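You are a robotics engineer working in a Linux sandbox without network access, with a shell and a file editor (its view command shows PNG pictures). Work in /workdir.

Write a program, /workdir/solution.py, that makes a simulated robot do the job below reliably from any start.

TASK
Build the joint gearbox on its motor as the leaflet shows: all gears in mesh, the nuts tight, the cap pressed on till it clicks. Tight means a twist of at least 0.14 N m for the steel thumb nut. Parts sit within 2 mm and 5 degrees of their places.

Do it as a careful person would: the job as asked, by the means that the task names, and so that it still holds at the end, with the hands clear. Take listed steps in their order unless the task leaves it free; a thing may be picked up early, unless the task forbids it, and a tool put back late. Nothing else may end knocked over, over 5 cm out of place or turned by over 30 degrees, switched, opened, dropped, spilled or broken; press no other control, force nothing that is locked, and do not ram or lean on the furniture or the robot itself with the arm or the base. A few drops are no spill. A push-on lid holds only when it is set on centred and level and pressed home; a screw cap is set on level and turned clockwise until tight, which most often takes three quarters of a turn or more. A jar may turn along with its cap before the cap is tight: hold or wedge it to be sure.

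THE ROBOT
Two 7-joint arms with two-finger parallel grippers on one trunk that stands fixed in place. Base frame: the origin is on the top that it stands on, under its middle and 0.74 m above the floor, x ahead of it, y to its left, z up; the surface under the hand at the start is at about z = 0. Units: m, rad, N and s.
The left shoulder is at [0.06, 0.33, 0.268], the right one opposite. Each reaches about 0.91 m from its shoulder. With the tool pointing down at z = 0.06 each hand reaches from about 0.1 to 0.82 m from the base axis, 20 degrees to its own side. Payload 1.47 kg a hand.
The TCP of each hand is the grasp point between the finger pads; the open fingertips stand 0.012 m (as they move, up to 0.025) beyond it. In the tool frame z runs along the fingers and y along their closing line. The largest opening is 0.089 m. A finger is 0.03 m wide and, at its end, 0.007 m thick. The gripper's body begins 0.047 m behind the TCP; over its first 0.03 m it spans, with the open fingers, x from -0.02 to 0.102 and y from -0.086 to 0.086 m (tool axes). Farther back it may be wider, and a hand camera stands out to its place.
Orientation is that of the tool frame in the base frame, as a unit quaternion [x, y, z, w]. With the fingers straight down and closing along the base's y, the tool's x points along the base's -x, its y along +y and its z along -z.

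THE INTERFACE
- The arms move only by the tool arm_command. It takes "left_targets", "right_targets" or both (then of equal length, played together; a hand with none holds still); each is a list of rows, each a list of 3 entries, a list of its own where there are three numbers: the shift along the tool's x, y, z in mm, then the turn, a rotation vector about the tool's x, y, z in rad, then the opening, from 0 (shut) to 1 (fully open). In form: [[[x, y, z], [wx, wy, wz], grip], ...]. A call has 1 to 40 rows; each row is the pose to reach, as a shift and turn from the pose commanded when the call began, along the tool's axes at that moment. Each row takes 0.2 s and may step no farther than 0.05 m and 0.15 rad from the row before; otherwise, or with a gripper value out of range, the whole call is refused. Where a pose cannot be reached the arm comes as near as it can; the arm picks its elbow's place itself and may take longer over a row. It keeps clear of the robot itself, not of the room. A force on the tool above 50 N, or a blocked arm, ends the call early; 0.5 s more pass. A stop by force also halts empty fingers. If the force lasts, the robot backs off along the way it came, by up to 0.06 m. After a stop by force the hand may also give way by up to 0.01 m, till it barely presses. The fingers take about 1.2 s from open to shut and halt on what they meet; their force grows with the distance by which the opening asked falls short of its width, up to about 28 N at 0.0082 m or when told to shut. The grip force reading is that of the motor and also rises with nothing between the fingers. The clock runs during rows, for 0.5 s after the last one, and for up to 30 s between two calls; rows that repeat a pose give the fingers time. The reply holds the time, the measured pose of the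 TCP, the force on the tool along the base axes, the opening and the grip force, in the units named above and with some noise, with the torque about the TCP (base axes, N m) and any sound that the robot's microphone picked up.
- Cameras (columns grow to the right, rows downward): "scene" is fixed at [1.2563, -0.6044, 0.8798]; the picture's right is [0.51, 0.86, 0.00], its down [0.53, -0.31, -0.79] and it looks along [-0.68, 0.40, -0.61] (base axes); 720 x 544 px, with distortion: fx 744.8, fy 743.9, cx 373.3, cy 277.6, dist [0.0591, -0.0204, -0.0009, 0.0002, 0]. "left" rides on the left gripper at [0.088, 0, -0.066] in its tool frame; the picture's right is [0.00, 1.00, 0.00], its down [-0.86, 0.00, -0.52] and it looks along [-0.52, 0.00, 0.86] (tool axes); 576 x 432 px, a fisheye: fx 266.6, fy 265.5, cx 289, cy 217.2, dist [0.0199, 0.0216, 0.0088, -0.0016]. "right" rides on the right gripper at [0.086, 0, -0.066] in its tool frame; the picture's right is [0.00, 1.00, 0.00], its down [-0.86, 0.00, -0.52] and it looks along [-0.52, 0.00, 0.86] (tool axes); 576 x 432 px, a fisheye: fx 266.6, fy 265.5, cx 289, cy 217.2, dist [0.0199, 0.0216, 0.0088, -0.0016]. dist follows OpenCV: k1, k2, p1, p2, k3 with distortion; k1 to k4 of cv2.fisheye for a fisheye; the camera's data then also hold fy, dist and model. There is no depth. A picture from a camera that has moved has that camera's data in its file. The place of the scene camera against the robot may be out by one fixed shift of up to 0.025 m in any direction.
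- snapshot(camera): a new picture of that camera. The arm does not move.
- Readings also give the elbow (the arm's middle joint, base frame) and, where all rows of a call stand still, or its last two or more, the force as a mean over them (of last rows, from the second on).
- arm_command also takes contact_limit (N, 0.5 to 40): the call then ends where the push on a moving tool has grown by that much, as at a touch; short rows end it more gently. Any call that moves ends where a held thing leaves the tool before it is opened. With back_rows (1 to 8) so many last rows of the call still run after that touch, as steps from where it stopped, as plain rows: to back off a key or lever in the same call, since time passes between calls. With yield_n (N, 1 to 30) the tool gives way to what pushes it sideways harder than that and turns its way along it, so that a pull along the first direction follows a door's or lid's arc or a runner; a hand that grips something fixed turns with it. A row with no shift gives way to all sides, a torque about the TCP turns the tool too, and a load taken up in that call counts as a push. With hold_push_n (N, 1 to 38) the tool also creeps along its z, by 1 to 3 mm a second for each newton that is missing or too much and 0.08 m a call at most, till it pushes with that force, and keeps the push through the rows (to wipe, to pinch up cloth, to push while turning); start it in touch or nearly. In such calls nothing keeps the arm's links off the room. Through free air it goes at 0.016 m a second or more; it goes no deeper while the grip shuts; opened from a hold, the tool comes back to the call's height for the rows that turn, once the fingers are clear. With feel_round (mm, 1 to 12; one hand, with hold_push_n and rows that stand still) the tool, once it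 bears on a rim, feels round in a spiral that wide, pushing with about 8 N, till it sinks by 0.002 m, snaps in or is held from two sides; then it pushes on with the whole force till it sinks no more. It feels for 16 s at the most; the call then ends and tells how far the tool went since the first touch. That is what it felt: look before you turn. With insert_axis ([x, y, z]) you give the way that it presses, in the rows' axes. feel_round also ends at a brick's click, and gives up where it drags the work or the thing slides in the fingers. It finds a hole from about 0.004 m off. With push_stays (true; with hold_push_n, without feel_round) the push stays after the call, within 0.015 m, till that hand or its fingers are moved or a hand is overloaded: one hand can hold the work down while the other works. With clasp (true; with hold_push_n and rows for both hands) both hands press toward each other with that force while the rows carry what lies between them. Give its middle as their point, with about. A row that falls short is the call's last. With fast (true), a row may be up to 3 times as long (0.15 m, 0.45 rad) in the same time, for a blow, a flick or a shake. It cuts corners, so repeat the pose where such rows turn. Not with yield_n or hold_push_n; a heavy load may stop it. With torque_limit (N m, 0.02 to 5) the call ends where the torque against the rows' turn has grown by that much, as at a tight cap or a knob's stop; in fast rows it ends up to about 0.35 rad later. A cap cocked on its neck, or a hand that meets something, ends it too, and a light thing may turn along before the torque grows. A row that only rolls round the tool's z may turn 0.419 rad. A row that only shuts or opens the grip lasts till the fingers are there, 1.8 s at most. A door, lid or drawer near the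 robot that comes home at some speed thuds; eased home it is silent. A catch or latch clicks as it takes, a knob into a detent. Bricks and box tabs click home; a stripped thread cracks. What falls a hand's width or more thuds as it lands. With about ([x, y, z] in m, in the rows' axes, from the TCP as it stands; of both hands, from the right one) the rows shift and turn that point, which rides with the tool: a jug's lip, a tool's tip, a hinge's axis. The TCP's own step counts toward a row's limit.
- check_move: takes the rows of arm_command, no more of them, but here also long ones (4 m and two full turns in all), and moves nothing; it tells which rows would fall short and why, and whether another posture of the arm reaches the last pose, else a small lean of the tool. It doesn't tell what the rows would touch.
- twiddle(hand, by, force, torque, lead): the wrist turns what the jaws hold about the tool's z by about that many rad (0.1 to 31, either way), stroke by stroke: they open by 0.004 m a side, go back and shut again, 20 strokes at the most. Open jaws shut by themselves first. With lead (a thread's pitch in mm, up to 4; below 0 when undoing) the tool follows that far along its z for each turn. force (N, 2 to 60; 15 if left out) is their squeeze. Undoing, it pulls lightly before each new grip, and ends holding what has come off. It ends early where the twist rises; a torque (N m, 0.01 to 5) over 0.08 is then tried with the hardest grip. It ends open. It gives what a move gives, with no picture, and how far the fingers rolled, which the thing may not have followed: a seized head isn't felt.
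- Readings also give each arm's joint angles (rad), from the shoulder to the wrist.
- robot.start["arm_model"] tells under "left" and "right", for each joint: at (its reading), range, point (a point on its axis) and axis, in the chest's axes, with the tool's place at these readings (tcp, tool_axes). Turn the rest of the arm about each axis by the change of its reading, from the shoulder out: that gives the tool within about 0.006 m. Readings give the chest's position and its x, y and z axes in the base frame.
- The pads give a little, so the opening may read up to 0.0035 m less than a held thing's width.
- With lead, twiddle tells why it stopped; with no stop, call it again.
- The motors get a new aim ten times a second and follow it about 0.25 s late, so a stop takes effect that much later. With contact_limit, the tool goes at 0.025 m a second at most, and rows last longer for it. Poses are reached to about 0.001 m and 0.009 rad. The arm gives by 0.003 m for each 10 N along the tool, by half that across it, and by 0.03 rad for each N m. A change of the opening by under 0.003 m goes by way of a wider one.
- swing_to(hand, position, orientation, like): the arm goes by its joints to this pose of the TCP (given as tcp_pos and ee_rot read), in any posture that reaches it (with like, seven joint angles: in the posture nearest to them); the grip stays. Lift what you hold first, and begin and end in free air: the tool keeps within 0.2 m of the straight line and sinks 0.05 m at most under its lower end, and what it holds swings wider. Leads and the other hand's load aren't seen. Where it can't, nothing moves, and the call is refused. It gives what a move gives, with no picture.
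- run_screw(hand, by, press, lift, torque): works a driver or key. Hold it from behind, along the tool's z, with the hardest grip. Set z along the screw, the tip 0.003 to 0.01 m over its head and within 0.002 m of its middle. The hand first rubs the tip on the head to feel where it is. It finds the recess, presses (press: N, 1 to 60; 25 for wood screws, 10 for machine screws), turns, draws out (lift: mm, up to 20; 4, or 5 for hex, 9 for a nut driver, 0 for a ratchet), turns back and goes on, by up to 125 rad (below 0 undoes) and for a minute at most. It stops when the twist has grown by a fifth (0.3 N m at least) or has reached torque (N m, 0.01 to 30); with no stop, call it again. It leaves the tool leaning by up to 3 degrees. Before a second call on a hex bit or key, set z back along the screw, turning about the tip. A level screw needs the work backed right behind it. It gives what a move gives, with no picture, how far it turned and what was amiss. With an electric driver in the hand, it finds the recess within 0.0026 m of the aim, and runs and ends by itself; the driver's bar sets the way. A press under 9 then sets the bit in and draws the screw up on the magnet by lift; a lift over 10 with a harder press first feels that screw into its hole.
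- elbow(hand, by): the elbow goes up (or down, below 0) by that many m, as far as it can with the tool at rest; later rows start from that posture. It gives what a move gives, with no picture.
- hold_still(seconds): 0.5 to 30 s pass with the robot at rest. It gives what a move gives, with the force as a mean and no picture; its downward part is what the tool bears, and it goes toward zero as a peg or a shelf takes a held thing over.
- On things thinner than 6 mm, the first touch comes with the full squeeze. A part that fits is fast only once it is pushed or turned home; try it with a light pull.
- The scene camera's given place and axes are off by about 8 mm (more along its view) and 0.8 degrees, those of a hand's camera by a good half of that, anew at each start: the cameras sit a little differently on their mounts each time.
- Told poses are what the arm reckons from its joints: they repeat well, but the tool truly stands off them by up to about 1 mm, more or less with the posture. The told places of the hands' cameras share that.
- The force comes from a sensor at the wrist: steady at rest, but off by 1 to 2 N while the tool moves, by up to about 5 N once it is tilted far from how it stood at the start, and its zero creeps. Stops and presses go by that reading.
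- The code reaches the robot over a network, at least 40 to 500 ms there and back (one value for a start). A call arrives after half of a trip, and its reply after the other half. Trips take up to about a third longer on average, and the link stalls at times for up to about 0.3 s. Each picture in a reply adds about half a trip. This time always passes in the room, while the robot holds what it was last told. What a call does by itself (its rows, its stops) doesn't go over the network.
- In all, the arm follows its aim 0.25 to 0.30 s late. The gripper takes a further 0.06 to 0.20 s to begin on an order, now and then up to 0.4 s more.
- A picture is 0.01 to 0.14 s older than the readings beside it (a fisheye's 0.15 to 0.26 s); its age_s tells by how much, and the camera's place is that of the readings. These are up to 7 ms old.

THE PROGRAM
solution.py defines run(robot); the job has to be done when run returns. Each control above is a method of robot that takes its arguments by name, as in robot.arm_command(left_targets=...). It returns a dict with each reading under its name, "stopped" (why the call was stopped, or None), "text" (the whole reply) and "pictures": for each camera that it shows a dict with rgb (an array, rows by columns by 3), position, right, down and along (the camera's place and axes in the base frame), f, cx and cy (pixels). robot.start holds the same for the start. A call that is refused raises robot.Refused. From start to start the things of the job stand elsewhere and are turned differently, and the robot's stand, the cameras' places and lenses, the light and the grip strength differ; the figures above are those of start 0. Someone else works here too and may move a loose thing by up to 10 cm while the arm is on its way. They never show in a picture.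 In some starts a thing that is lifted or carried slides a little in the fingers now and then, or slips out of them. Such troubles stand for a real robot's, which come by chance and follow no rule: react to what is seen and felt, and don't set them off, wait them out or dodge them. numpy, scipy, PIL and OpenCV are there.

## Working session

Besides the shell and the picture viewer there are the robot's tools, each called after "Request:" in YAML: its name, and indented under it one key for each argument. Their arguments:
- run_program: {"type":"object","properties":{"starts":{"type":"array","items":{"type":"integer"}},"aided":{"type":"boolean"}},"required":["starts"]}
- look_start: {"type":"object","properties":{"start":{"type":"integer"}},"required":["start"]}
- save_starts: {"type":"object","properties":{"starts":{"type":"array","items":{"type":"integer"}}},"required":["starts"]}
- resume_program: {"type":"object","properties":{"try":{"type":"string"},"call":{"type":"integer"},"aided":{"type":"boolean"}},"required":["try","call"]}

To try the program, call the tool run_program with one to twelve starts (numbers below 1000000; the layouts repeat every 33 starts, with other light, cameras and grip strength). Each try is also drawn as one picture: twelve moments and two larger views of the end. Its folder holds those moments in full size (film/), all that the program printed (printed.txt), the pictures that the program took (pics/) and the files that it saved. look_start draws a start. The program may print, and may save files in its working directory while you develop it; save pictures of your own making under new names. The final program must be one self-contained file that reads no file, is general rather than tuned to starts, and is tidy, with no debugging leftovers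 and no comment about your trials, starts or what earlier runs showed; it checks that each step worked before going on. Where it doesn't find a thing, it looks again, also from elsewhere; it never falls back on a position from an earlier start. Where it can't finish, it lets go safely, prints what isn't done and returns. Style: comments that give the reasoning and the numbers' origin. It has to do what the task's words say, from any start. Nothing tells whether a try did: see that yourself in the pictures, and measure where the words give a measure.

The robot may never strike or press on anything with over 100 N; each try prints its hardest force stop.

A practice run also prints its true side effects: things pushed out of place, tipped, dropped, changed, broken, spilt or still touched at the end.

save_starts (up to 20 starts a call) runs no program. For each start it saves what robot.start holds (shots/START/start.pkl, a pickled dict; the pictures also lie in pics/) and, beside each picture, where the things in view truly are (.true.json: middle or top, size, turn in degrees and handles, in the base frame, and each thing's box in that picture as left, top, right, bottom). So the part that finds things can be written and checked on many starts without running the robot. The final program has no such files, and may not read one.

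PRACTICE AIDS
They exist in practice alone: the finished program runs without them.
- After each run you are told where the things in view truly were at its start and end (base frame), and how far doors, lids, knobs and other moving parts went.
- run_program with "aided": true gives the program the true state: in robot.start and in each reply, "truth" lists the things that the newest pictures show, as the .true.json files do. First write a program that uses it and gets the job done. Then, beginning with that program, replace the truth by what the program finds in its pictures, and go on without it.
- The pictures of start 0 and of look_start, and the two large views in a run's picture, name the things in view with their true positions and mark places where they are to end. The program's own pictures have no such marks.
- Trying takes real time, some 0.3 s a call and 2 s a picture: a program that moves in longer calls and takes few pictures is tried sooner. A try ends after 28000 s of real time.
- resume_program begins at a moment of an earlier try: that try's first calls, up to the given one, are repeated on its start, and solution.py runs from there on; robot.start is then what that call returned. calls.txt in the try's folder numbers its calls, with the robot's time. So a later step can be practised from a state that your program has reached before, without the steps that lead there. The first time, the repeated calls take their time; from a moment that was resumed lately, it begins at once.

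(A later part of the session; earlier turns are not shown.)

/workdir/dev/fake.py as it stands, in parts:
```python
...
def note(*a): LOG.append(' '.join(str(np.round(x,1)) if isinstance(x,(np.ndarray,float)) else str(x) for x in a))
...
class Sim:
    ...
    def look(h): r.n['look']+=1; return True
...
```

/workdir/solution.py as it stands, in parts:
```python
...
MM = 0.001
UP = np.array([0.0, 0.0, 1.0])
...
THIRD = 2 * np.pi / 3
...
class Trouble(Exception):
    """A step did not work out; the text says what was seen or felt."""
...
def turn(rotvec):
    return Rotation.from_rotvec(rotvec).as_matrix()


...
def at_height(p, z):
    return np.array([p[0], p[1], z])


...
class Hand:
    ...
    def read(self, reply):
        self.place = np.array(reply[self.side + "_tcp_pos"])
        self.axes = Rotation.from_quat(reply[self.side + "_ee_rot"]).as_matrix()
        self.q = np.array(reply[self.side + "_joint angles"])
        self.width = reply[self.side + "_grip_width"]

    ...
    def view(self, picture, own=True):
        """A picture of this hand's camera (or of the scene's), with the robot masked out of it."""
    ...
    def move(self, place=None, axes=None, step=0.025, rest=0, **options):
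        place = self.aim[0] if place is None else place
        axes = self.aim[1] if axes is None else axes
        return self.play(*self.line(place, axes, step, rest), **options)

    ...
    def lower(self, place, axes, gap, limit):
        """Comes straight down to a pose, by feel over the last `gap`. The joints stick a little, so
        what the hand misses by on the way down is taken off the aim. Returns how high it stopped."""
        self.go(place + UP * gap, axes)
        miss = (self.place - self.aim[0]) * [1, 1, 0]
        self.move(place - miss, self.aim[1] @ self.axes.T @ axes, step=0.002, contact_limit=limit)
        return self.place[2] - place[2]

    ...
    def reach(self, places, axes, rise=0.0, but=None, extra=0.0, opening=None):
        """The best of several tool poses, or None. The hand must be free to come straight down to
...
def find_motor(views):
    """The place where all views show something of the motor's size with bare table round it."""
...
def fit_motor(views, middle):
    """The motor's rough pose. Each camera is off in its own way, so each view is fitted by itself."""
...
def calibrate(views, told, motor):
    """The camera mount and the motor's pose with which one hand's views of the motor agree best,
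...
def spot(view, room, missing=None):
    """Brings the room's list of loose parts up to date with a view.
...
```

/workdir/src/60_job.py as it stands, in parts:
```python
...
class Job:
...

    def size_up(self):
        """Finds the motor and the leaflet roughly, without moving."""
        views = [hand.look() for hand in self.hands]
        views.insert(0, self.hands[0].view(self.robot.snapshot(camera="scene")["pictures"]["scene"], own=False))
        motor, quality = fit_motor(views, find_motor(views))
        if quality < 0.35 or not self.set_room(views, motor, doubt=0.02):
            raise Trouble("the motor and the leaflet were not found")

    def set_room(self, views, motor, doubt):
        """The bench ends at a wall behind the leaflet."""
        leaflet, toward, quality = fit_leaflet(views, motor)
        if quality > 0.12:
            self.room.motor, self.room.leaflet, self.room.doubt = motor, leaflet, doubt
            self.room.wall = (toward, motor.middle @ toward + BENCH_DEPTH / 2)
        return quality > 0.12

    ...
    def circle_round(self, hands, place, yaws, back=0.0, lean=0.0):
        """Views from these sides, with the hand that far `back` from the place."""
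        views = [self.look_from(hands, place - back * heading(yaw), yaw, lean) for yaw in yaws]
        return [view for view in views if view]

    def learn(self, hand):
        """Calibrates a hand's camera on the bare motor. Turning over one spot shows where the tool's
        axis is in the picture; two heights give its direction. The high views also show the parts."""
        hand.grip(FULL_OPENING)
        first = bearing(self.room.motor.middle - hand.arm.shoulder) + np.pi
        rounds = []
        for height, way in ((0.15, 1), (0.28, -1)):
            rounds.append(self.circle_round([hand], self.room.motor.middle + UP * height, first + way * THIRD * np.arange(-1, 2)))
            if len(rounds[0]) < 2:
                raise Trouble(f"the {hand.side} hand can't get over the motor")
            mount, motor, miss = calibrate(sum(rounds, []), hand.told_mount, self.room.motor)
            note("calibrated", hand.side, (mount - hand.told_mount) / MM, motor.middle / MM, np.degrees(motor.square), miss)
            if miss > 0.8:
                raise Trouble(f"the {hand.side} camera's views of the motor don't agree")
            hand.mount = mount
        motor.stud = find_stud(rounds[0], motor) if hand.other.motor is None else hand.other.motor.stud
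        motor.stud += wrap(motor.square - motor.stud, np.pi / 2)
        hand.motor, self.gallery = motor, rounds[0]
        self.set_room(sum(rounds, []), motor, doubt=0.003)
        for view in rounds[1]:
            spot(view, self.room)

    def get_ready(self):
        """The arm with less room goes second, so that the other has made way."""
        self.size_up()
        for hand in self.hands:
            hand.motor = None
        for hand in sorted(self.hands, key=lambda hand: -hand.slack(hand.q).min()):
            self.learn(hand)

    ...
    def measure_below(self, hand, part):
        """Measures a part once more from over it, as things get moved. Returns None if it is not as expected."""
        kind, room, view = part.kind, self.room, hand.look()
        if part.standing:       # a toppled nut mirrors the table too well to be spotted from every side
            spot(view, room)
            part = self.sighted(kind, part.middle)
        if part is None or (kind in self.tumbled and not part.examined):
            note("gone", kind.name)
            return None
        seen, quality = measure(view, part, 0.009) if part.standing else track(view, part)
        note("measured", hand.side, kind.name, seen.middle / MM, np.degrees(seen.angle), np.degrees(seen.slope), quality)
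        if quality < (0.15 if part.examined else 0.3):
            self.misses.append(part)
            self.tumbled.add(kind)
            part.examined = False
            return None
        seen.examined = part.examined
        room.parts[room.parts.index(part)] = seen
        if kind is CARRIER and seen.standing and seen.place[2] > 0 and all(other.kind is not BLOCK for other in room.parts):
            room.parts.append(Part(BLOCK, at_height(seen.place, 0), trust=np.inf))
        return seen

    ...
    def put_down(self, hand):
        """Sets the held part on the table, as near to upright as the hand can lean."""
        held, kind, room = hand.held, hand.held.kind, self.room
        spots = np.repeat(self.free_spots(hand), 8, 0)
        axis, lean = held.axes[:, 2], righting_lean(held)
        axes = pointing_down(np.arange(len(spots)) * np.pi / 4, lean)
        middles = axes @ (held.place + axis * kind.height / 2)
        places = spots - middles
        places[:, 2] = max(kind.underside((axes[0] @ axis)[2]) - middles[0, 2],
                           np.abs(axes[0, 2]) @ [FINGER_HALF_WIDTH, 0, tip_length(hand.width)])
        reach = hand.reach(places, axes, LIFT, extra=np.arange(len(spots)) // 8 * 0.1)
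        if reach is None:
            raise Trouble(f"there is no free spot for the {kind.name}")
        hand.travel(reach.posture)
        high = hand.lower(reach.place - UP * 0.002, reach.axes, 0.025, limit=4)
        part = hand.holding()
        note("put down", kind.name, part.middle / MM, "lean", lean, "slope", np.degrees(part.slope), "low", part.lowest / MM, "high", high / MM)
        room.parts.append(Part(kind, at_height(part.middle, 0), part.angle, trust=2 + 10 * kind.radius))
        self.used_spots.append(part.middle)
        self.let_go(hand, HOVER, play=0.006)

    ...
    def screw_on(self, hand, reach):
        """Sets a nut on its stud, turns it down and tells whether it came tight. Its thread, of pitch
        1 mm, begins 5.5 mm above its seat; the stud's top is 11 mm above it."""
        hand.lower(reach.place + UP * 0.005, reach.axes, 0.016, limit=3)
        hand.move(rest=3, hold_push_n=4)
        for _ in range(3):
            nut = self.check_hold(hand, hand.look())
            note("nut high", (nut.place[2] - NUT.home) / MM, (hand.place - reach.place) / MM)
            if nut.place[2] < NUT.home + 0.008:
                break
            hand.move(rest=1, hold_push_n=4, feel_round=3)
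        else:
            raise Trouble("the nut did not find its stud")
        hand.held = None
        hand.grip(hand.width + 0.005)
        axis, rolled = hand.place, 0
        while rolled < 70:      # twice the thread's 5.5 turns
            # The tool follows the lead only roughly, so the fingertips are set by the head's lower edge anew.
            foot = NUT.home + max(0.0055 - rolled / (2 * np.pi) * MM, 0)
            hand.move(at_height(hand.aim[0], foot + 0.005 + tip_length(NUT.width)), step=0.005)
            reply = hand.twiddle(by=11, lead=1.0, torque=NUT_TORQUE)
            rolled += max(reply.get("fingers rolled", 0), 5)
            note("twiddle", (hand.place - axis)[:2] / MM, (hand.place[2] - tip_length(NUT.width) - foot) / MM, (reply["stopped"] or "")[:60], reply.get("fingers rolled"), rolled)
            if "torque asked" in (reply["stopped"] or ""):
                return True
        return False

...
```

```bash
cd /workdir; python - <<'E'
p='src/60_job.py'; s=open(p).read()
old=s[s.index('    def size_up(self):'):s.index('    def set_room(self')]
new='''    def size_up(self):
        """Finds the motor and the leaflet roughly. Till they are known, the hands can safely look
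        elsewhere only by rising and turning on the spot."""
        for twist in (1.2, -2.4, 1.2):
            views = [hand.look() for hand in self.hands]
            scene = self.hands[0].view(self.robot.snapshot(camera="scene")["pictures"]["scene"], own=False)
            motor, quality = fit_motor([scene] + views, find_motor([scene] + views))
            if quality > 0.35 and self.set_room([scene] + views, motor, doubt=0.02):
                return
            for hand in self.hands:
                hand.move(at_height(hand.place, min(hand.place[2] + 0.04, 0.42)), turn(UP * twist) @ hand.axes)
        raise Trouble("the motor and the leaflet were not found")

'''
s=s.replace(old,new)
old=s[s.index('        rounds = []\n'):s.index('        motor.stud = find_stud')]
new='''        rounds = []
        for height, way in ((0.15, 1), (0.28, -1)):
            yaws = first + way * THIRD * np.arange(-1, 2)
            rounds.append(self.circle_round([hand], self.room.motor.middle + UP * height, yaws))
            if len(rounds[0]) < 2:
                raise Trouble(f"the {hand.side} hand can't get over the motor")
            hand.mount, motor, miss = calibrate(sum(rounds, []), hand.told_mount, self.room.motor)
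            note("calibrated", len(rounds[-1]), hand.side, (hand.mount - hand.told_mount) / MM, motor.middle / MM, np.degrees(motor.square), miss)
        if miss > 0.8:
            raise Trouble(f"the {hand.side} camera's views of the motor don't agree")
'''
s=s.replace(old,new)
s=s.replace('''        self.size_up()
        for hand in self.hands:
            hand.motor = None
''','''        for hand in self.hands:
            hand.motor, hand.mount = None, hand.told_mount
        self.size_up()
''')
s=s.replace('''        axis, rolled = hand.place, 0
''','''        rolled = 0
''').replace('(hand.place - axis)[:2] / MM','(hand.place - reach.place)[:2] / MM')
s=s.replace('''        high = hand.lower(reach.place - UP * 0.002, reach.axes, 0.025, limit=4)
''','''        hand.lower(reach.place - UP * 0.002, reach.axes, 0.025, limit=4)
''').replace(''', "high", high / MM)
        room.parts.append''',''')
        room.parts.append''')
open(p,'w').write(s)
E
cat > dev/final.sh <<'E'
#!/bin/bash
# final.sh: builds the clean solution.py
cd /workdir; cat src/[0-9]*.py | grep -v -E '^\s*(if reach: )?note\(' > solution.py
E
chmod +x dev/final.sh; dev/final.sh; python -m pyflakes solution.py 2>&1 | head; grep -n "note" solution.py; awk 'length>120' solution.py | wc -l; wc solution.py; dev/mk.sh; cd dev; OMP_NUM_THREADS=1 python fake.py 17 26; cd ..; dev/mk.sh dev/log.py
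```

```text
python3.13: No module named pyflakes
18
  2003  14238 110431 solution.py
The gearbox is built.
17 seen 10 built 10 {'swing': 57, 'rows': 881, 'look': 75} sweep 104 5s llrllrrllrr ['2'] rooms ['4.0', '2.1', '3.4', '1.6', '2.5', '1.5', '4.0', '4.0', '4.0', '4.0']
The gearbox is built.
26 seen 10 built 10 {'swing': 58, 'rows': 869, 'look': 77} sweep 102 5s llrlllllllrr ['2', '1'] rooms ['5.9', '1.4', '2.7', '3.4', '2.3', '1.4', '4.0', '4.0', '3.5', '4.0']
```

Request:
run_program:
  starts: [37,44,46,49,50,51,52,53,55,56,58,59]
  aided: true

```text
start 37: the program ran to its end; ended at 1220 s after 433 calls; force stops 0; side effects: none; picture: runs/029_start37/film.png
truly, at the start (base frame, m): ring gear middle [0.259, 0.108, 0.009], turned 162.0 degrees; planet gear middle [0.196, -0.13, 0.012], turned 101.0 degrees; planet gear middle [0.134, 0.062, 0.012], turned -64.0 degrees; planet gear middle [0.309, -0.097, 0.012], turned 101.0 degrees; sun gear middle [0.412, -0.216, 0.012], turned 157.0 degrees; carrier plate middle [0.762, 0.056, 0.017], turned 37.0 degrees; steel thumb nut middle [0.507, -0.143, 0.007], turned 142.0 degrees; steel thumb nut middle [0.614, -0.136, 0.007], turned -109.0 degrees; steel thumb nut middle [0.767, -0.132, 0.007], turned 169.0 degrees; shaft cap middle [0.671, -0.087, 0.011], turned -133.0 degrees; joint motor middle [0.53, 0.03, 0.047], turned 0.0 degrees; gearbox leaflet middle [0.6, 0.286, 0.133], turned 0.0 degrees; round wooden block middle [0.766, 0.051, 0.007], turned -65.0 degrees
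truly, at the end (base frame, m): ring gear middle [0.528, 0.031, 0.061], turned 73.0 degrees; planet gear middle [0.5, 0.014, 0.064], turned 65.0 degrees; planet gear middle [0.558, 0.014, 0.064], turned -32.0 degrees; planet gear middle [0.529, 0.064, 0.064], turned 18.0 degrees; sun gear middle [0.529, 0.031, 0.064], turned -178.0 degrees; carrier plate middle [0.528, 0.037, 0.079], turned 0.0 degrees; steel thumb nut middle [0.558, 0.014, 0.088], turned 135.0 degrees; steel thumb nut middle [0.5, 0.014, 0.088], turned -102.0 degrees; steel thumb nut middle [0.528, 0.064, 0.088], turned 80.0 degrees; shaft cap middle [0.529, 0.031, 0.093], turned -103.0 degrees; joint motor middle [0.529, 0.031, 0.047], turned 0.0 degrees; gearbox leaflet middle [0.6, 0.286, 0.133], turned 0.0 degrees; round wooden block middle [0.766, 0.051, 0.007], turned -65.0 degrees
The gearbox is built.

start 44: the program ran to its end; ended at 1290 s after 465 calls; force stops 0; side effects: none; picture: runs/029_start44/film.png
truly, at the start (base frame, m): ring gear middle [0.199, 0.154, 0.009], turned 48.0 degrees; planet gear middle [0.29, 0.462, 0.012], turned -73.0 degrees; planet gear middle [0.461, 0.439, 0.012], turned 12.0 degrees; planet gear middle [0.28, 0.32, 0.012], turned 2.0 degrees; sun gear middle [0.272, 0.383, 0.012], turned 81.0 degrees; carrier plate middle [0.386, -0.122, 0.017], turned -61.0 degrees; steel thumb nut middle [0.131, -0.139, 0.007], turned 176.0 degrees; steel thumb nut middle [0.525, -0.261, 0.007], turned 157.0 degrees; steel thumb nut middle [0.362, -0.024, 0.007], turned -93.0 degrees; shaft cap middle [0.442, -0.031, 0.011], turned -104.0 degrees; gearbox leaflet middle [0.61, 0.026, 0.133], turned -81.0 degrees; joint motor middle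 [0.38, 0.12, 0.047], turned -90.0 degrees; round wooden block middle [0.38, -0.125, 0.007], turned -163.0 degrees
truly, at the end (base frame, m): ring gear middle [0.38, 0.12, 0.061], turned 111.0 degrees; planet gear middle [0.363, 0.09, 0.064], turned -72.0 degrees; planet gear middle [0.414, 0.119, 0.064], turned -24.0 degrees; planet gear middle [0.363, 0.149, 0.064], turned 48.0 degrees; sun gear middle [0.38, 0.12, 0.064], turned 30.0 degrees; carrier plate middle [0.377, 0.126, 0.079], turned 30.0 degrees; steel thumb nut middle [0.363, 0.149, 0.088], turned -148.0 degrees; steel thumb nut middle [0.363, 0.091, 0.088], turned -179.0 degrees; steel thumb nut middle [0.413, 0.12, 0.088], turned -116.0 degrees; shaft cap middle [0.38, 0.12, 0.093], turned -117.0 degrees; joint motor middle [0.38, 0.12, 0.047], turned -90.0 degrees; gearbox leaflet middle [0.61, 0.026, 0.133], turned -81.0 degrees; round wooden block middle [0.38, -0.125, 0.007], turned -163.0 degrees; hurdle post middle [0.4, -0.678, 0.069], turned -90.0 degrees; hurdle post middle [0.4, -0.742, 0.069], turned -90.0 degrees; black lab book middle [0.63, -0.66, 0.007], turned -87.0 degrees
Trying again: the sun gear slipped out of the fingers
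The gearbox is built.

start 46: the program ran to its end; ended at 1346 s after 542 calls; force stops 0; side effects: none; picture: runs/029_start46/film.png
truly, at the start (base frame, m): ring gear middle [0.501, -0.169, 0.009], turned 129.0 degrees; planet gear middle [0.332, -0.019, 0.012], turned -127.0 degrees; planet gear middle [0.171, 0.196, 0.012], turned -27.0 degrees; planet gear middle [0.272, -0.244, 0.012], turned -98.0 degrees; sun gear middle [0.322, -0.109, 0.012], turned -91.0 degrees; carrier plate middle [0.772, 0.043, 0.017], turned -3.0 degrees; steel thumb nut middle [0.803, -0.19, 0.007], turned -9.0 degrees; steel thumb nut middle [0.651, -0.162, 0.007], turned 113.0 degrees; steel thumb nut middle [0.662, 0.068, 0.007], turned -129.0 degrees; shaft cap middle [0.66, -0.057, 0.011], turned -162.0 degrees; joint motor middle [0.53, 0.03, 0.047], turned 0.0 degrees; gearbox leaflet middle [0.644, 0.277, 0.133], turned 11.0 degrees
truly, at the end (base frame, m): ring gear middle [0.53, 0.03, 0.061], turned -28.0 degrees; planet gear middle [0.501, 0.013, 0.064], turned -96.0 degrees; planet gear middle [0.53, 0.064, 0.064], turned 46.0 degrees; planet gear middle [0.559, 0.013, 0.064], turned 0.0 degrees; sun gear middle [0.53, 0.03, 0.064], turned -126.0 degrees; carrier plate middle [0.524, 0.026, 0.079], turned 121.0 degrees; steel thumb nut middle [0.501, 0.013, 0.088], turned 120.0 degrees; steel thumb nut middle [0.53, 0.064, 0.088], turned 95.0 degrees; steel thumb nut middle [0.559, 0.013, 0.088], turned -148.0 degrees; shaft cap middle [0.53, 0.03, 0.093], turned -117.0 degrees; joint motor middle [0.53, 0.03, 0.047], turned 0.0 degrees; gearbox leaflet middle [0.644, 0.277, 0.133], turned 11.0 degrees; round wooden block middle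 [0.735, -0.067, 0.007], turned -66.0 degrees
Trying again: the ring gear slipped out of the fingers
The gearbox is built.

start 49: the program ran to its end; ended at 1147 s after 383 calls; force stops 0; side effects: none; picture: runs/029_start49/film.png
truly, at the start (base frame, m): ring gear middle [0.219, 0.353, 0.009], turned 50.0 degrees; planet gear middle [0.35, 0.23, 0.012], turned 1.0 degrees; planet gear middle [0.235, -0.019, 0.012], turned -14.0 degrees; planet gear middle [0.219, 0.157, 0.012], turned -88.0 degrees; sun gear middle [0.391, 0.388, 0.012], turned -114.0 degrees; carrier plate middle [0.36, -0.036, 0.017], turned -81.0 degrees; steel thumb nut middle [0.505, -0.143, 0.007], turned -108.0 degrees; steel thumb nut middle [0.397, -0.169, 0.007], turned -51.0 degrees; steel thumb nut middle [0.249, -0.158, 0.007], turned -20.0 degrees; shaft cap middle [0.457, -0.216, 0.011], turned -100.0 degrees; round wooden block middle [0.353, -0.037, 0.007], turned 177.0 degrees; joint motor middle [0.38, 0.12, 0.047], turned -90.0 degrees; gearbox leaflet middle [0.67, 0.054, 0.133], turned -95.0 degrees
truly, at the end (base frame, m): ring gear middle [0.38, 0.12, 0.061], turned 141.0 degrees; planet gear middle [0.363, 0.09, 0.064], turned 180.0 degrees; planet gear middle [0.414, 0.119, 0.064], turned 12.0 degrees; planet gear middle [0.363, 0.149, 0.064], turned 83.0 degrees; sun gear middle [0.38, 0.119, 0.064], turned -104.0 degrees; carrier plate middle [0.377, 0.126, 0.079], turned 29.0 degrees; steel thumb nut middle [0.363, 0.149, 0.088], turned -88.0 degrees; steel thumb nut middle [0.414, 0.12, 0.088], turned -36.0 degrees; steel thumb nut middle [0.363, 0.09, 0.088], turned -10.0 degrees; shaft cap middle [0.38, 0.12, 0.093],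 turned -101.0 degrees; joint motor middle [0.38, 0.12, 0.047], turned -90.0 degrees; round wooden block middle [0.354, -0.037, 0.007], turned 177.0 degrees; gearbox leaflet middle [0.67, 0.054, 0.133], turned -95.0 degrees
The gearbox is built.

start 50: the program ran to its end; ended at 1199 s after 407 calls; force stops 0; side effects: none; picture: runs/029_start50/film.png
truly, at the start (base frame, m): ring gear middle [0.415, 0.397, 0.009], turned -25.0 degrees; planet gear middle [0.377, 0.55, 0.012], turned 93.0 degrees; planet gear middle [0.234, 0.167, 0.012], turned -76.0 degrees; planet gear middle [0.299, 0.054, 0.012], turned -111.0 degrees; sun gear middle [0.451, 0.549, 0.012], turned -49.0 degrees; carrier plate middle [0.423, 0.034, 0.017], turned -92.0 degrees; steel thumb nut middle [0.352, -0.165, 0.007], turned 30.0 degrees; steel thumb nut middle [0.181, 0.292, 0.007], turned 18.0 degrees; steel thumb nut middle [0.122, 0.084, 0.007], turned -131.0 degrees; shaft cap middle [0.566, -0.067, 0.011], turned 5.0 degrees; round wooden block middle [0.416, 0.035, 0.007], turned 166.0 degrees; gearbox leaflet middle [0.635, 0.294, 0.133], turned -86.0 degrees; joint motor middle [0.38, 0.22, 0.047], turned -90.0 degrees
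truly, at the end (base frame, m): ring gear middle [0.38, 0.219, 0.061], turned -11.0 degrees; planet gear middle [0.414, 0.219, 0.064], turned 89.0 degrees; planet gear middle [0.364, 0.249, 0.064], turned -53.0 degrees; planet gear middle [0.363, 0.19, 0.064], turned -101.0 degrees; sun gear middle [0.38, 0.22, 0.064], turned -114.0 degrees; carrier plate middle [0.376, 0.226, 0.079], turned 30.0 degrees; steel thumb nut middle [0.414, 0.22, 0.088], turned 22.0 degrees; steel thumb nut middle [0.363, 0.249, 0.088], turned -49.0 degrees; steel thumb nut middle [0.363, 0.191, 0.088], turned -107.0 degrees; shaft cap middle [0.38, 0.22, 0.093], turned 20.0 degrees; joint motor middle [0.38, 0.22, 0.047], turned -90.0 degrees; gearbox leaflet middle [0.635, 0.294, 0.133], turned -86.0 degrees; round wooden block middle [0.416, 0.035, 0.007], turned 166.0 degrees
The gearbox is built.

start 51: the program ran to its end; ended at 1251 s after 502 calls; force stops 0; side effects: none; picture: runs/029_start51/film.png
truly, at the start (base frame, m): ring gear middle [0.409, 0.285, 0.009], turned -173.0 degrees; planet gear middle [0.413, -0.014, 0.012], turned 77.0 degrees; planet gear middle [0.57, 0.233, 0.012], turned 164.0 degrees; planet gear middle [0.509, 0.14, 0.012], turned -140.0 degrees; sun gear middle [0.336, 0.149, 0.012], turned 28.0 degrees; carrier plate middle [0.155, -0.062, 0.017], turned -116.0 degrees; steel thumb nut middle [0.069, -0.195, 0.007], turned 52.0 degrees; steel thumb nut middle [0.095, 0.047, 0.007], turned -50.0 degrees; steel thumb nut middle [0.193, -0.25, 0.007], turned 77.0 degrees; shaft cap middle [0.16, 0.156, 0.011], turned -119.0 degrees; gearbox leaflet middle [0.523, -0.151, 0.133], turned -126.0 degrees; joint motor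 middle [0.283, 0.028, 0.047], turned -135.0 degrees; round wooden block middle [0.149, -0.059, 0.007], turned 142.0 degrees
truly, at the end (base frame, m): ring gear middle [0.283, 0.028, 0.061], turned -97.0 degrees; planet gear middle [0.291, 0.061, 0.064], turned 143.0 degrees; planet gear middle [0.25, 0.02, 0.064], turned 73.0 degrees; planet gear middle [0.306, 0.005, 0.064], turned 169.0 degrees; sun gear middle [0.282, 0.028, 0.064], turned 49.0 degrees; carrier plate middle [0.287, 0.024, 0.079], turned -135.0 degrees; steel thumb nut middle [0.306, 0.005, 0.088], turned -75.0 degrees; steel thumb nut middle [0.291, 0.061, 0.088], turned 55.0 degrees; steel thumb nut middle [0.25, 0.02, 0.088], turned -9.0 degrees; shaft cap middle [0.283, 0.028, 0.093], turned -149.0 degrees; joint motor middle [0.283, 0.028, 0.047], turned -135.0 degrees; round wooden block middle [0.149, -0.059, 0.007], turned 142.0 degrees; gearbox leaflet middle [0.523, -0.151, 0.133], turned -126.0 degrees
The gearbox is built.

start 52: the program ran to its end; ended at 1151 s after 411 calls; force stops 0; side effects: none; picture: runs/029_start52/film.png
truly, at the start (base frame, m): ring gear middle [0.582, -0.079, 0.009], turned -63.0 degrees; planet gear middle [0.397, 0.205, 0.012], turned -125.0 degrees; planet gear middle [0.713, 0.114, 0.012], turned -104.0 degrees; planet gear middle [0.392, 0.128, 0.012], turned -127.0 degrees; sun gear middle [0.757, -0.03, 0.012], turned -129.0 degrees; carrier plate middle [0.178, 0.005, 0.017], turned 177.0 degrees; steel thumb nut middle [0.254, 0.15, 0.007], turned 37.0 degrees; steel thumb nut middle [0.223, -0.15, 0.007], turned -28.0 degrees; steel thumb nut middle [0.204, 0.105, 0.007], turned -57.0 degrees; shaft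 cap middle [0.126, -0.072, 0.011], turned -154.0 degrees; joint motor middle [0.37, -0.03, 0.047], turned 180.0 degrees; gearbox leaflet middle [0.375, -0.344, 0.133], turned 175.0 degrees; round wooden block middle [0.179, 0.012, 0.007], turned 75.0 degrees
truly, at the end (base frame, m): ring gear middle [0.369, -0.03, 0.061], turned 90.0 degrees; planet gear middle [0.399, -0.013, 0.064], turned -116.0 degrees; planet gear middle [0.34, -0.013, 0.064], turned 102.0 degrees; planet gear middle [0.369, -0.064, 0.064], turned -138.0 degrees; sun gear middle [0.369, -0.03, 0.064], turned -59.0 degrees; carrier plate middle [0.369, -0.037, 0.079], turned 180.0 degrees; steel thumb nut middle [0.399, -0.013, 0.088], turned 15.0 degrees; steel thumb nut middle [0.369, -0.064, 0.088], turned -37.0 degrees; steel thumb nut middle [0.34, -0.013, 0.088], turned -105.0 degrees; shaft cap middle [0.369, -0.03, 0.093], turned -154.0 degrees; joint motor middle [0.369, -0.03, 0.047], turned 180.0 degrees; round wooden block middle [0.179, 0.012, 0.007], turned 74.0 degrees; gearbox leaflet middle [0.375, -0.344, 0.133], turned 175.0 degrees
The gearbox is built.

start 53: the program ran to its end; ended at 1192 s after 410 calls; force stops 0; side effects: none; picture: runs/029_start53/film.png
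truly, at the start (base frame, m): ring gear middle [0.279, 0.014, 0.009], turned -70.0 degrees; planet gear middle [0.118, 0.096, 0.012], turned -153.0 degrees; planet gear middle [0.311, -0.318, 0.012], turned -128.0 degrees; planet gear middle [0.099, -0.034, 0.012], turned -115.0 degrees; sun gear middle [0.229, -0.214, 0.012], turned 179.0 degrees; carrier plate middle [0.526, -0.245, 0.017], turned -33.0 degrees; steel thumb nut middle [0.272, -0.175, 0.007], turned -93.0 degrees; steel thumb nut middle [0.548, -0.346, 0.007], turned 8.0 degrees; steel thumb nut middle [0.369, -0.349, 0.007], turned 82.0 degrees; shaft cap middle [0.486, -0.384, 0.011], turned 9.0 degrees; gearbox leaflet middle [0.562, 0.015, 0.133], turned -47.0 degrees; joint motor middle [0.396, -0.141, 0.047], turned -45.0 degrees; round wooden block middle [0.522, -0.251, 0.007], turned -135.0 degrees
truly, at the end (base frame, m): ring gear middle [0.396, -0.142, 0.061], turned 111.0 degrees; planet gear middle [0.42, -0.118, 0.064], turned 111.0 degrees; planet gear middle [0.405, -0.175, 0.064], turned -128.0 degrees; planet gear middle [0.363, -0.133, 0.064], turned -176.0 degrees; sun gear middle [0.396, -0.142, 0.064], turned 141.0 degrees; carrier plate middle [0.401, -0.137, 0.079], turned -46.0 degrees; steel thumb nut middle [0.363, -0.133, 0.088], turned -132.0 degrees; steel thumb nut middle [0.42, -0.118, 0.088], turned 2.0 degrees; steel thumb nut middle [0.405, -0.174, 0.088], turned 6.0 degrees; shaft cap middle [0.396, -0.142, 0.093], turned 24.0 degrees; joint motor middle [0.396, -0.142, 0.047], turned -45.0 degrees; gearbox leaflet middle [0.562, 0.015, 0.133], turned -47.0 degrees; round wooden block middle [0.522, -0.251, 0.007], turned -135.0 degrees
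Trying again: what the fingers closed on was not as wide as a thumb nut
The gearbox is built.

start 55: the program ran to its end; ended at 1311 s after 441 calls; force stops 0; side effects: none; picture: runs/029_start55/film.png
truly, at the start (base frame, m): ring gear middle [0.263, 0.104, 0.009], turned 86.0 degrees; planet gear middle [0.168, -0.063, 0.012], turned -104.0 degrees; planet gear middle [0.339, -0.135, 0.012], turned -157.0 degrees; planet gear middle [0.421, -0.171, 0.012], turned -166.0 degrees; sun gear middle [0.149, 0.105, 0.012], turned -114.0 degrees; carrier plate middle [0.772, -0.035, 0.017], turned 34.0 degrees; steel thumb nut middle [0.758, -0.134, 0.007], turned -102.0 degrees; steel thumb nut middle [0.442, -0.088, 0.007], turned -85.0 degrees; steel thumb nut middle [0.674, -0.169, 0.007], turned -172.0 degrees; shaft cap middle [0.579, -0.154, 0.011], turned 132.0 degrees; gearbox leaflet middle [0.456, 0.339, 0.133], turned -5.0 degrees; joint motor middle [0.53, 0.03, 0.047], turned 0.0 degrees
truly, at the end (base frame, m): ring gear middle [0.53, 0.029, 0.061], turned -5.0 degrees; planet gear middle [0.501, 0.013, 0.064], turned -127.0 degrees; planet gear middle [0.53, 0.064, 0.064], turned 136.0 degrees; planet gear middle [0.559, 0.013, 0.064], turned -104.0 degrees; sun gear middle [0.53, 0.03, 0.064], turned -147.0 degrees; carrier plate middle [0.524, 0.027, 0.079], turned 120.0 degrees; steel thumb nut middle [0.53, 0.064, 0.088], turned -171.0 degrees; steel thumb nut middle [0.501, 0.013, 0.088], turned -107.0 degrees; steel thumb nut middle [0.559, 0.013, 0.088], turned 178.0 degrees; shaft cap middle [0.53, 0.03, 0.093], turned -168.0 degrees; joint motor middle [0.53, 0.03, 0.047], turned 0.0 degrees; gearbox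 leaflet middle [0.456, 0.339, 0.133], turned -5.0 degrees; round wooden block middle [0.776, -0.04, 0.007], turned -68.0 degrees
Trying again: what the fingers closed on was not as wide as a planet gear
The gearbox is built.

start 56: the program ran to its end; ended at 1313 s after 1113 calls; force stops 0; side effects: none; picture: runs/029_start56/film.png
truly, at the start (base frame, m): ring gear middle [0.392, 0.445, 0.009], turned -166.0 degrees; planet gear middle [0.161, 0.365, 0.012], turned 63.0 degrees; planet gear middle [0.44, 0.004, 0.012], turned -53.0 degrees; planet gear middle [0.367, 0.306, 0.012], turned -78.0 degrees; sun gear middle [0.443, 0.181, 0.012], turned 98.0 degrees; carrier plate middle [0.289, -0.069, 0.017], turned -91.0 degrees; steel thumb nut middle [0.218, -0.241, 0.007], turned -56.0 degrees; steel thumb nut middle [0.319, 0.011, 0.007], turned -6.0 degrees; steel thumb nut middle [0.479, -0.166, 0.007], turned 44.0 degrees; shaft cap middle [0.087, 0.039, 0.011], turned -160.0 degrees; gearbox leaflet middle [0.594, 0.205, 0.133], turned -92.0 degrees; joint motor middle [0.33, 0.12, 0.047], turned -90.0 degrees; round wooden block middle [0.282, -0.069, 0.007], turned 167.0 degrees
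truly, at the end (base frame, m): ring gear middle [0.33, 0.12, 0.061], turned -103.0 degrees; planet gear middle [0.161, 0.365, 0.012], turned 63.0 degrees; planet gear middle [0.313, 0.09, 0.064], turned -73.0 degrees; planet gear middle [0.364, 0.12, 0.064], turned -48.0 degrees; sun gear middle [0.443, 0.181, 0.012], turned 98.0 degrees; carrier plate middle [0.289, -0.069, 0.017], turned -91.0 degrees; steel thumb nut middle [0.218, -0.241, 0.007], turned -56.0 degrees; steel thumb nut middle [0.319, 0.011, 0.007], turned -6.0 degrees; steel thumb nut middle [0.479, -0.166, 0.007], turned 44.0 degrees; shaft cap middle [0.087, 0.039, 0.011], turned -160.0 degrees; joint motor middle [0.33, 0.12, 0.047], turned -90.0 degrees
Trying again: no planet gear could be measured
Trying again: no planet gear could be measured
Trying again: no planet gear could be measured
Trying again: no planet gear could be measured
Trying again: no planet gear could be measured
Trying again: no planet gear could be measured
Trying again: no planet gear could be measured
Trying again: no planet gear could be measured
Trying again: no planet gear could be measured
Trying again: no planet gear could be measured
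Trying again: no planet gear could be measured
Trying again: no planet gear could be measured
Stopped, as no planet gear could be measured. Not fitted: planet gear, sun gear, carrier plate, thumb nut, thumb nut, thumb nut, shaft cap.

start 58: the program ran to its end; ended at 1170 s after 422 calls; force stops 0; side effects: none; picture: runs/029_start58/film.png
truly, at the start (base frame, m): ring gear middle [0.675, -0.084, 0.009], turned -55.0 degrees; planet gear middle [0.854, -0.03, 0.012], turned 21.0 degrees; planet gear middle [0.734, 0.088, 0.012], turned 99.0 degrees; planet gear middle [0.488, 0.139, 0.012], turned -31.0 degrees; sun gear middle [0.727, 0.173, 0.012], turned -71.0 degrees; carrier plate middle [0.234, -0.005, 0.017], turned 171.0 degrees; steel thumb nut middle [0.15, 0.059, 0.007], turned -57.0 degrees; steel thumb nut middle [0.252, 0.073, 0.007], turned 95.0 degrees; steel thumb nut middle [0.363, -0.005, 0.007], turned -84.0 degrees; shaft cap middle [0.302, -0.097, 0.011], turned -12.0 degrees; joint motor middle [0.47, -0.03, 0.047], turned 180.0 degrees; gearbox leaflet middle [0.569, -0.311, 0.133], turned 172.0 degrees; round wooden block middle [0.235, 0.002, 0.007], turned 69.0 degrees
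truly, at the end (base frame, m): ring gear middle [0.47, -0.03, 0.061], turned 99.0 degrees; planet gear middle [0.441, -0.013, 0.064], turned 175.0 degrees; planet gear middle [0.47, -0.064, 0.064], turned 31.0 degrees; planet gear middle [0.499, -0.013, 0.064], turned -17.0 degrees; sun gear middle [0.47, -0.03, 0.064], turned -62.0 degrees; carrier plate middle [0.47, -0.037, 0.079], turned 180.0 degrees; steel thumb nut middle [0.47, -0.064, 0.088], turned -51.0 degrees; steel thumb nut middle [0.499, -0.013, 0.088], turned 85.0 degrees; steel thumb nut middle [0.441, -0.013, 0.088], turned -109.0 degrees; shaft cap middle [0.47, -0.03, 0.093], turned 3.0 degrees; joint motor middle [0.47, -0.03, 0.047], turned 180.0 degrees; gearbox leaflet middle [0.569, -0.311, 0.133], turned 172.0 degrees; round wooden block middle [0.235, 0.002, 0.007], turned 69.0 degrees
Trying again: what the fingers closed on was not as wide as a shaft cap
The gearbox is built.

start 59: the program ran to its end; ended at 3151 s after 1475 calls; force stops 0; side effects: none; picture: runs/029_start59/film.png
truly, at the start (base frame, m): ring gear middle [0.359, 0.391, 0.009], turned -172.0 degrees; planet gear middle [0.159, 0.332, 0.012], turned 31.0 degrees; planet gear middle [0.187, 0.204, 0.012], turned -26.0 degrees; planet gear middle [0.203, 0.11, 0.012], turned 88.0 degrees; sun gear middle [0.202, 0.466, 0.012], turned -58.0 degrees; carrier plate middle [0.333, -0.054, 0.017], turned -74.0 degrees; steel thumb nut middle [0.113, 0.118, 0.007], turned 168.0 degrees; steel thumb nut middle [0.424, 0.041, 0.007], turned -22.0 degrees; steel thumb nut middle [0.205, -0.2, 0.007], turned 32.0 degrees; shaft cap middle [0.269, 0.046, 0.011], turned 151.0 degrees; gearbox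 leaflet middle [0.608, 0.117, 0.133], turned -85.0 degrees; joint motor middle [0.33, 0.17, 0.047], turned -90.0 degrees; round wooden block middle [0.326, -0.056, 0.007], turned -176.0 degrees
truly, at the end (base frame, m): ring gear middle [0.33, 0.17, 0.061], turned -167.0 degrees; planet gear middle [0.313, 0.199, 0.064], turned 10.0 degrees; planet gear middle [0.364, 0.17, 0.064], turned 13.0 degrees; carrier plate middle [0.333, -0.054, 0.017], turned -74.0 degrees; steel thumb nut middle [0.113, 0.118, 0.007], turned 168.0 degrees; steel thumb nut middle [0.424, 0.041, 0.007], turned -22.0 degrees; steel thumb nut middle [0.205, -0.2, 0.007], turned 32.0 degrees; shaft cap middle [0.269, 0.046, 0.011], turned 151.0 degrees; gearbox leaflet middle [0.618, 0.118, 0.133], turned -87.0 degrees; black lab book middle [0.58, -0.61, 0.007], turned -87.0 degrees
Trying again: the ring gear slipped out of the fingers
Trying again: the planet gear slipped out of the fingers
Trying again: what the fingers closed on was not as wide as a planet gear
Trying again: the planet gear slipped out of the fingers
Trying again: no planet gear could be measured
Trying again: no planet gear could be measured
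Trying again: no planet gear could be measured
Trying again: no planet gear could be measured
Stopped, as no planet gear was found that could be taken. Not fitted: planet gear, sun gear, carrier plate, thumb nut, thumb nut, thumb nut, shaft cap.
```

```bash
cd /workdir; echo == 56; grep -v glide runs/029_start56/notes.txt | sed -n '/inspect 3 planet/,$p' | tail -n +14 | head -40 | cut -c1-200; echo == 59;  grep -E "examined|stray|put down|TROUBLE|style|no grasp|gone|END|measured|TILT" runs/029_start59/notes.txt | cut -c1-200 | head -70; echo == 46; grep -E "carrier|gone|TROUBLE" runs/029_start46/notes.txt | cut -c1-200
```

```text
== 56
t264 style 2 left 32.60
t267 measured left planet gear [161.7 364.9  11.5] -7.88 0.00 0.61
t270 style 2 left 32.60
t272 measured left planet gear [161.9 365.   11.5] -8.06 0.00 0.60
t275 style 2 left 32.60
t278 measured left planet gear [161.8 365.   11.5] -8.19 0.00 0.61
t280 style 2 left 32.60
t283 measured left planet gear [161.9 365.   11.5] -7.94 0.00 0.61
t286 style 2 left 32.60
t288 measured left planet gear [161.9 365.   11.5] -8.19 0.00 0.60
t291 style 2 left 32.60
t293 measured left planet gear [161.9 365.1  11.5] -8.06 0.00 0.60
t296 style 2 left 32.60
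t299 measured left planet gear [161.9 365.   11.5] -7.94 0.00 0.60
t301 style 2 left 32.60
t304 measured left planet gear [161.9 365.   11.5] -8.31 0.00 0.60
t306 style 2 left 32.60
t309 measured left planet gear [161.9 365.1  11.5] -8.06 0.00 0.60
t312 style 2 left 32.60
t314 measured left planet gear [161.9 365.   11.5] -8.00 0.00 0.60
t317 style 2 left 32.60
t319 measured left planet gear [161.9 365.   11.5] -8.25 0.00 0.60
t322 style 2 left 32.60
t325 measured left planet gear [161.9 365.   11.5] -8.19 0.00 0.60
t327 style 2 left 32.60
t330 measured left planet gear [161.9 365.1  11.5] -8.06 0.00 0.60
t333 style 2 left 32.60
t335 measured left planet gear [161.9 365.   11.5] -7.94 0.00 0.60
t338 style 2 left 32.60
t340 measured left planet gear [161.9 365.   11.5] -7.94 0.00 0.61
t343 style 2 left 32.60
t346 measured left planet gear [161.9 365.   11.5] -8.19 0.00 0.60
t346 TROUBLE no planet gear could be measured
t351 style 2 left 32.60
t354 measured left planet gear [161.9 365.   11.5] -7.88 0.00 0.60
t356 style 2 left 32.60
t359 measured left planet gear [161.8 365.   11.5] -8.00 0.00 0.60
t361 style 2 left 32.60
t364 measured left planet gear [161.8 365.1  11.5] -8.00 0.00 0.60
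t366 style 2 left 32.60
== 59
t95 style 0 left 25.60
t99 measured left ring gear [359.3 391.8   8.5] -0.96 0.00 0.65
t116 TROUBLE the ring gear slipped out of the fingers
t160 stray ring gear 0.00
t183 examined 4 ring gear [353.  361.4   8.2] slope 0.01 az -123.62 low -0.32 0.59
t188 style 0 left 25.60
t192 measured left ring gear [352.5 361.3   8.5] 2.28 0.00 0.68
t262 style 0 right 32.60
t266 measured right planet gear [187.6 203.8  11.5] -1.87 0.00 0.63
t322 style 0 right 32.60
t325 measured right planet gear [203.8 109.5  11.5] -8.19 0.00 0.67
t340 TROUBLE the planet gear slipped out of the fingers
t389 stray planet gear [197.4 122.8  20.8] slope 81.71 az 166.34 low -0.96 -0.03
t419 examined 4 planet gear [198.4 116.4  11.9] slope 0.20 az 44.31 low 0.29 0.65
t424 style 0 left 32.60
t427 measured left planet gear [198.1 116.7  11.5] -10.44 0.00 0.66
t437 TROUBLE what the fingers closed on was not as wide as a planet gear
t501 examined 4 planet gear [143.4 188.   11.3] slope 0.23 az -149.19 low -0.28 0.61
t510 style 1 right 32.60
t513 measured right planet gear [143.3 188.   11.5] -9.75 0.00 0.64
t528 TROUBLE the planet gear slipped out of the fingers
t583 stray planet gear 0.00
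t613 examined 4 planet gear [142.9 186.7  11.3] slope 0.59 az 169.49 low -0.38 0.64
t626 style 1 right 32.60
t630 measured right planet gear [142.8 186.8  11.5] -9.88 0.00 0.65
t662 put down planet gear [301.  349.9  11.3] lean -0.35 slope 0.38 low -0.33
t694 examined 4 planet gear [299.6 349.8  11.9] slope 0.66 az 133.12 low 0.16 0.67
t700 style 0 left 32.60
t703 measured left planet gear [299.1 350.1  11.5] 6.00 0.00 0.66
t795 examined 2 planet gear [158.1 331.5  10.9] slope 1.04 az 30.72 low -0.94 0.78
t800 no grasp planet gear [157.9 331.4  -0.6] False
t804 no grasp planet gear [157.9 331.4  -0.6] False
t807 style 2 left 32.60
t811 measured left planet gear [158.2 331.   11.5] 6.62 0.00 0.71
t814 no grasp planet gear [158.2 331.    0. ] False
t949 no grasp planet gear [158.2 331.    0. ] False
t952 no grasp planet gear [158.2 331.    0. ] False
t1109 examined 5 planet gear [285.7 213.5  23.9] slope 3.91 az 23.06 low 11.08 0.00
t1150 examined 4 planet gear [287.3 120.5  20.9] slope 3.33 az -26.95 low 8.20 0.00
t1186 examined 4 planet gear [548.8 -76.5  20.3] slope 16.72 az -178.97 low 3.43 0.00
t1219 examined 4 planet gear [377.3 120.5  16.3] slope 2.96 az -179.65 low 3.81 0.00
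t1338 TROUBLE no planet gear could be measured
t1345 examined 0 planet gear [706.1 332.   11.5] slope 0.00 az 0.00 low 0.00 0.00
t1381 examined 4 planet gear [382.4 217.9  15.8] slope 5.82 az -39.25 low 2.31 0.00
t1387 no grasp planet gear [158.2 331.    0. ] False
t1414 examined 4 planet gear [517.9 307.9  16.4] slope 18.04 az 155.45 low -0.84 0.00
t1758 no grasp planet gear [158.2 331.    0. ] False
t1761 no grasp planet gear [158.2 331.    0. ] False
t1860 examined 4 planet gear [281.  215.2  17.2] slope 1.25 az -140.38 low 5.25 0.00
t1860 TROUBLE no planet gear could be measured
t1893 examined 4 planet gear [288.5 126.1  29.6] slope 17.60 az -139.52 low 12.54 0.00
t1930 examined 4 planet gear [378.  125.8  25.2] slope 2.61 az -71.48 low 12.79 0.00
t1967 examined 4 planet gear [376.7 219.2  15.9] slope 1.18 az 87.41 low 3.99 0.00
t1996 examined 4 planet gear [550.  -79.8  23.1] slope 14.95 az 155.48 low 6.72 0.00
t2027 examined 4 planet gear [519.6 308.7  18.5] slope 6.86 az 39.89 low 4.62 0.00
t2027 examined 0 planet gear [706.1 332.   11.5] slope 0.00 az 0.00 low 0.00 0.00
t2101 no grasp planet gear [158.2 331.    0. ] False
t2481 no grasp planet gear [158.2 331.    0. ] False
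t2484 no grasp planet gear [158.2 331.    0. ] False
t2484 TROUBLE no planet gear could be measured
t2556 examined 0 planet gear [701.1 327.   11.5] slope 0.00 az 0.00 low 0.00 0.00
t2588 examined 4 planet gear [552.2 -82.6  12.6] slope 1.43 az -158.34 low 0.58 0.00
t2654 examined 5 planet gear [279.3 214.2  13.1] slope 3.33 az -81.29 low 0.42 0.00
t2691 examined 4 planet gear [283.3 119.6  13.1] slope 0.60 az -129.24 low 1.43 0.00
t2733 examined 4 planet gear [381.5 218.7  21.9] slope 3.09 az 78.38 low 9.29 0.00
t2769 examined 4 planet gear [383.3 118.1  21.2] slope 7.85 az -43.96 low 7.03 0.00
t2799 examined 4 planet gear [519.9 311.5  15.4] slope 2.72 az -166.70 low 2.91 0.00
t2864 no grasp planet gear [158.2 331.    0. ] False
t3104 TROUBLE no planet gear could be measured
t3150 END built 3 real 3520 s pics 323
== 46
t164 TROUBLE the ring gear slipped out of the fingers
t558 measured right carrier plate [772.3  34.5  17. ] -33.12 0.00 0.97
t568 grip carrier plate 20.00 [-0.2 -0.3  0.3]
t583 put down carrier plate [ 528.  -240.3    8.7] lean -0.34 slope 0.08 low 5.61
t593 measured right carrier plate [ 522.1 -235.9    3. ] 73.95 0.00 0.69
t601 grip carrier plate 65.10 [-1.   0.2  0.8]
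t633 inspect 3 carrier plate [-0.6 -0.1 -0.1] -29.50 [0. 0.] 0.75
```

```bash
cd /workdir; awk '$2>255 && $2<275' runs/029_start56/calls.txt | head -30; echo; awk '$2>770 && $2<830' runs/029_start59/calls.txt | cut -c1-200| head -50; awk '/^t(79|80|81)[0-9] /' runs/029_start59/notes.txt | cut -c1-200; cd dev; python - <<'E'
import pickle,numpy as np
D=pickle.load(open('/workdir/runs/029_start46/log.pkl','rb')); last=None
for i,e in enumerate(D['log']):
    for t in e['truth'] or []:
        if 'block' in t['name'] and (t['centre'],t['yaw'])!=last:
            last=(t['centre'],t['yaw']); print(i,e['last']['t'],e['who'][-3:],last,t['tilt'])
E
awk '/^t(5[4-9][0-9]) /' ../runs/029_start46/notes.txt | cut -c1-200
```

```text
136 255.3 s swing_to
137 256.6 s hold_still
138 257.0 s snapshot
139 264.3 s swing_to
140 265.7 s arm_command
141 267.1 s hold_still
142 267.4 s snapshot
143 268.3 s check_move
144 269.8 s swing_to
145 271.0 s arm_command
146 272.3 s hold_still
147 272.6 s snapshot
148 273.5 s check_move
149 274.9 s swing_to

371 771.0 s swing_to
372 774.1 s swing_to
373 775.5 s hold_still
374 775.9 s snapshot
375 779.5 s swing_to
376 781.8 s swing_to
377 784.6 s swing_to
378 786.4 s arm_command
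379 790.5 s swing_to
380 794.0 s swing_to
381 795.4 s hold_still
382 795.8 s snapshot
383 799.9 s arm_command
384 802.4 s swing_to
385 804.4 s arm_command
386 807.4 s swing_to
387 809.1 s arm_command
388 810.6 s hold_still
389 811.0 s snapshot
390 812.0 s check_move
391 814.5 s arm_command
392 820.9 s swing_to
393 822.3 s hold_still
394 822.8 s snapshot
395 826.8 s swing_to
396 828.2 s hold_still
397 828.7 s snapshot
t795 examined 2 planet gear [158.1 331.5  10.9] slope 1.04 az 30.72 low -0.94 0.78
t800 no grasp planet gear [157.9 331.4  -0.6] False
t804 no grasp planet gear [157.9 331.4  -0.6] False
t807 style 2 left 32.60
t811 measured left planet gear [158.2 331.   11.5] 6.62 0.00 0.71
t814 no grasp planet gear [158.2 331.    0. ] False
3 18.1 ['circle_round', 'look_from', 'look'] ([0.772, 0.036, 0.007], -105.0) 0
70 592.9 ['approach', 'measure_below', 'look'] ([0.735, -0.067, 0.007], -66.0) 0
t551 inspect 3 sun gear [-0.3 -0.1  0.4] -6.33 [0. 0.] 0.20
t555 style 1 right 34.00
t558 measured right carrier plate [772.3  34.5  17. ] -33.12 0.00 0.97
t568 grip carrier plate 20.00 [-0.2 -0.3  0.3]
t569 gripped [-0.1  0.  -0.1] 0.00 0.99
t574 glide 10 [-0.2  0.   0.3 -0.  -0.2  0.   0.1] 0.31
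t578 glide 10 [-0.2  0.   0.2  0.  -0.1 -0.   0.1] 0.27
t583 put down carrier plate [ 528.  -240.3    8.7] lean -0.34 slope 0.08 low 5.61
t590 style 0 right 78.70
t593 measured right carrier plate [ 522.1 -235.9    3. ] 73.95 0.00 0.69
```

```bash
cd /workdir/dev; python - <<'E'
import pickle,numpy as np,cv2
D=pickle.load(open('/workdir/runs/029_start46/log.pkl','rb')); ims=[]
for i in (68,69,70):
    e=D['log'][i]; print(i,e['last']['t'],e['who'][-3:],[(t['name'],t['centre'],t['yaw'],t['tilt']) for t in e['truth'] if 'block' in t['name'] or 'carrier' in t['name']])
    ims.append(cv2.imdecode(e['pic']['rgb'],1)[...,::-1])
cv2.imwrite('/workdir/pics/a.png',np.hstack(ims))
E
ls ../runs/029_start46/film; awk '$2>555 && $2<595' ../runs/029_start46/calls.txt | tr '\n' ';'; cat ../runs/029_start46/printed.txt | tail -5; ls ../runs/029_start46
```

```text
68 557.8 ['approach', 'measure_below', 'look'] [('carrier plate', [0.772, 0.043, 0.017], -3.0, 0), ('round wooden block', [0.772, 0.036, 0.007], -105.0, 0)]
69 568.7 ['fetch', 'close_on', 'look'] [('carrier plate', [0.772, 0.043, 0.017], -3.0, 0), ('round wooden block', [0.772, 0.036, 0.007], -105.0, 0)]
70 592.9 ['approach', 'measure_below', 'look'] [('carrier plate', [0.516, -0.236, 0.003], 105.0, 0), ('round wooden block', [0.735, -0.067, 0.007], -66.0, 0)]
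00_0s.png
01_35s.png
02_91s.png
03_133s.png
04_196s.png
05_276s.png
06_431s.png
07_599s.png
08_751s.png
09_919s.png
10_1158s.png
11_1346s.png
324 555.2 s swing_to;325 556.6 s arm_command;326 557.8 s hold_still;327 558.0 s snapshot;328 558.6 s check_move;329 559.5 s arm_command;330 561.2 s arm_command;331 565.9 s arm_command;332 567.6 s arm_command;333 568.7 s hold_still;334 568.9 s snapshot;335 570.7 s arm_command;336 573.7 s arm_command;337 574.9 s swing_to;338 577.6 s arm_command;339 578.8 s swing_to;340 579.9 s arm_command;341 583.3 s arm_command;342 584.8 s arm_command;343 586.9 s arm_command;344 589.9 s swing_to;345 591.8 s arm_command;346 592.9 s hold_still;347 593.1 s snapshot;348 593.7 s check_move;349 594.6 s arm_command;Trying again: the ring gear slipped out of the fingers
The gearbox is built.
calls.txt
film
film.png
log.pkl
notes.txt
pics
printed.txt
solution.py
```

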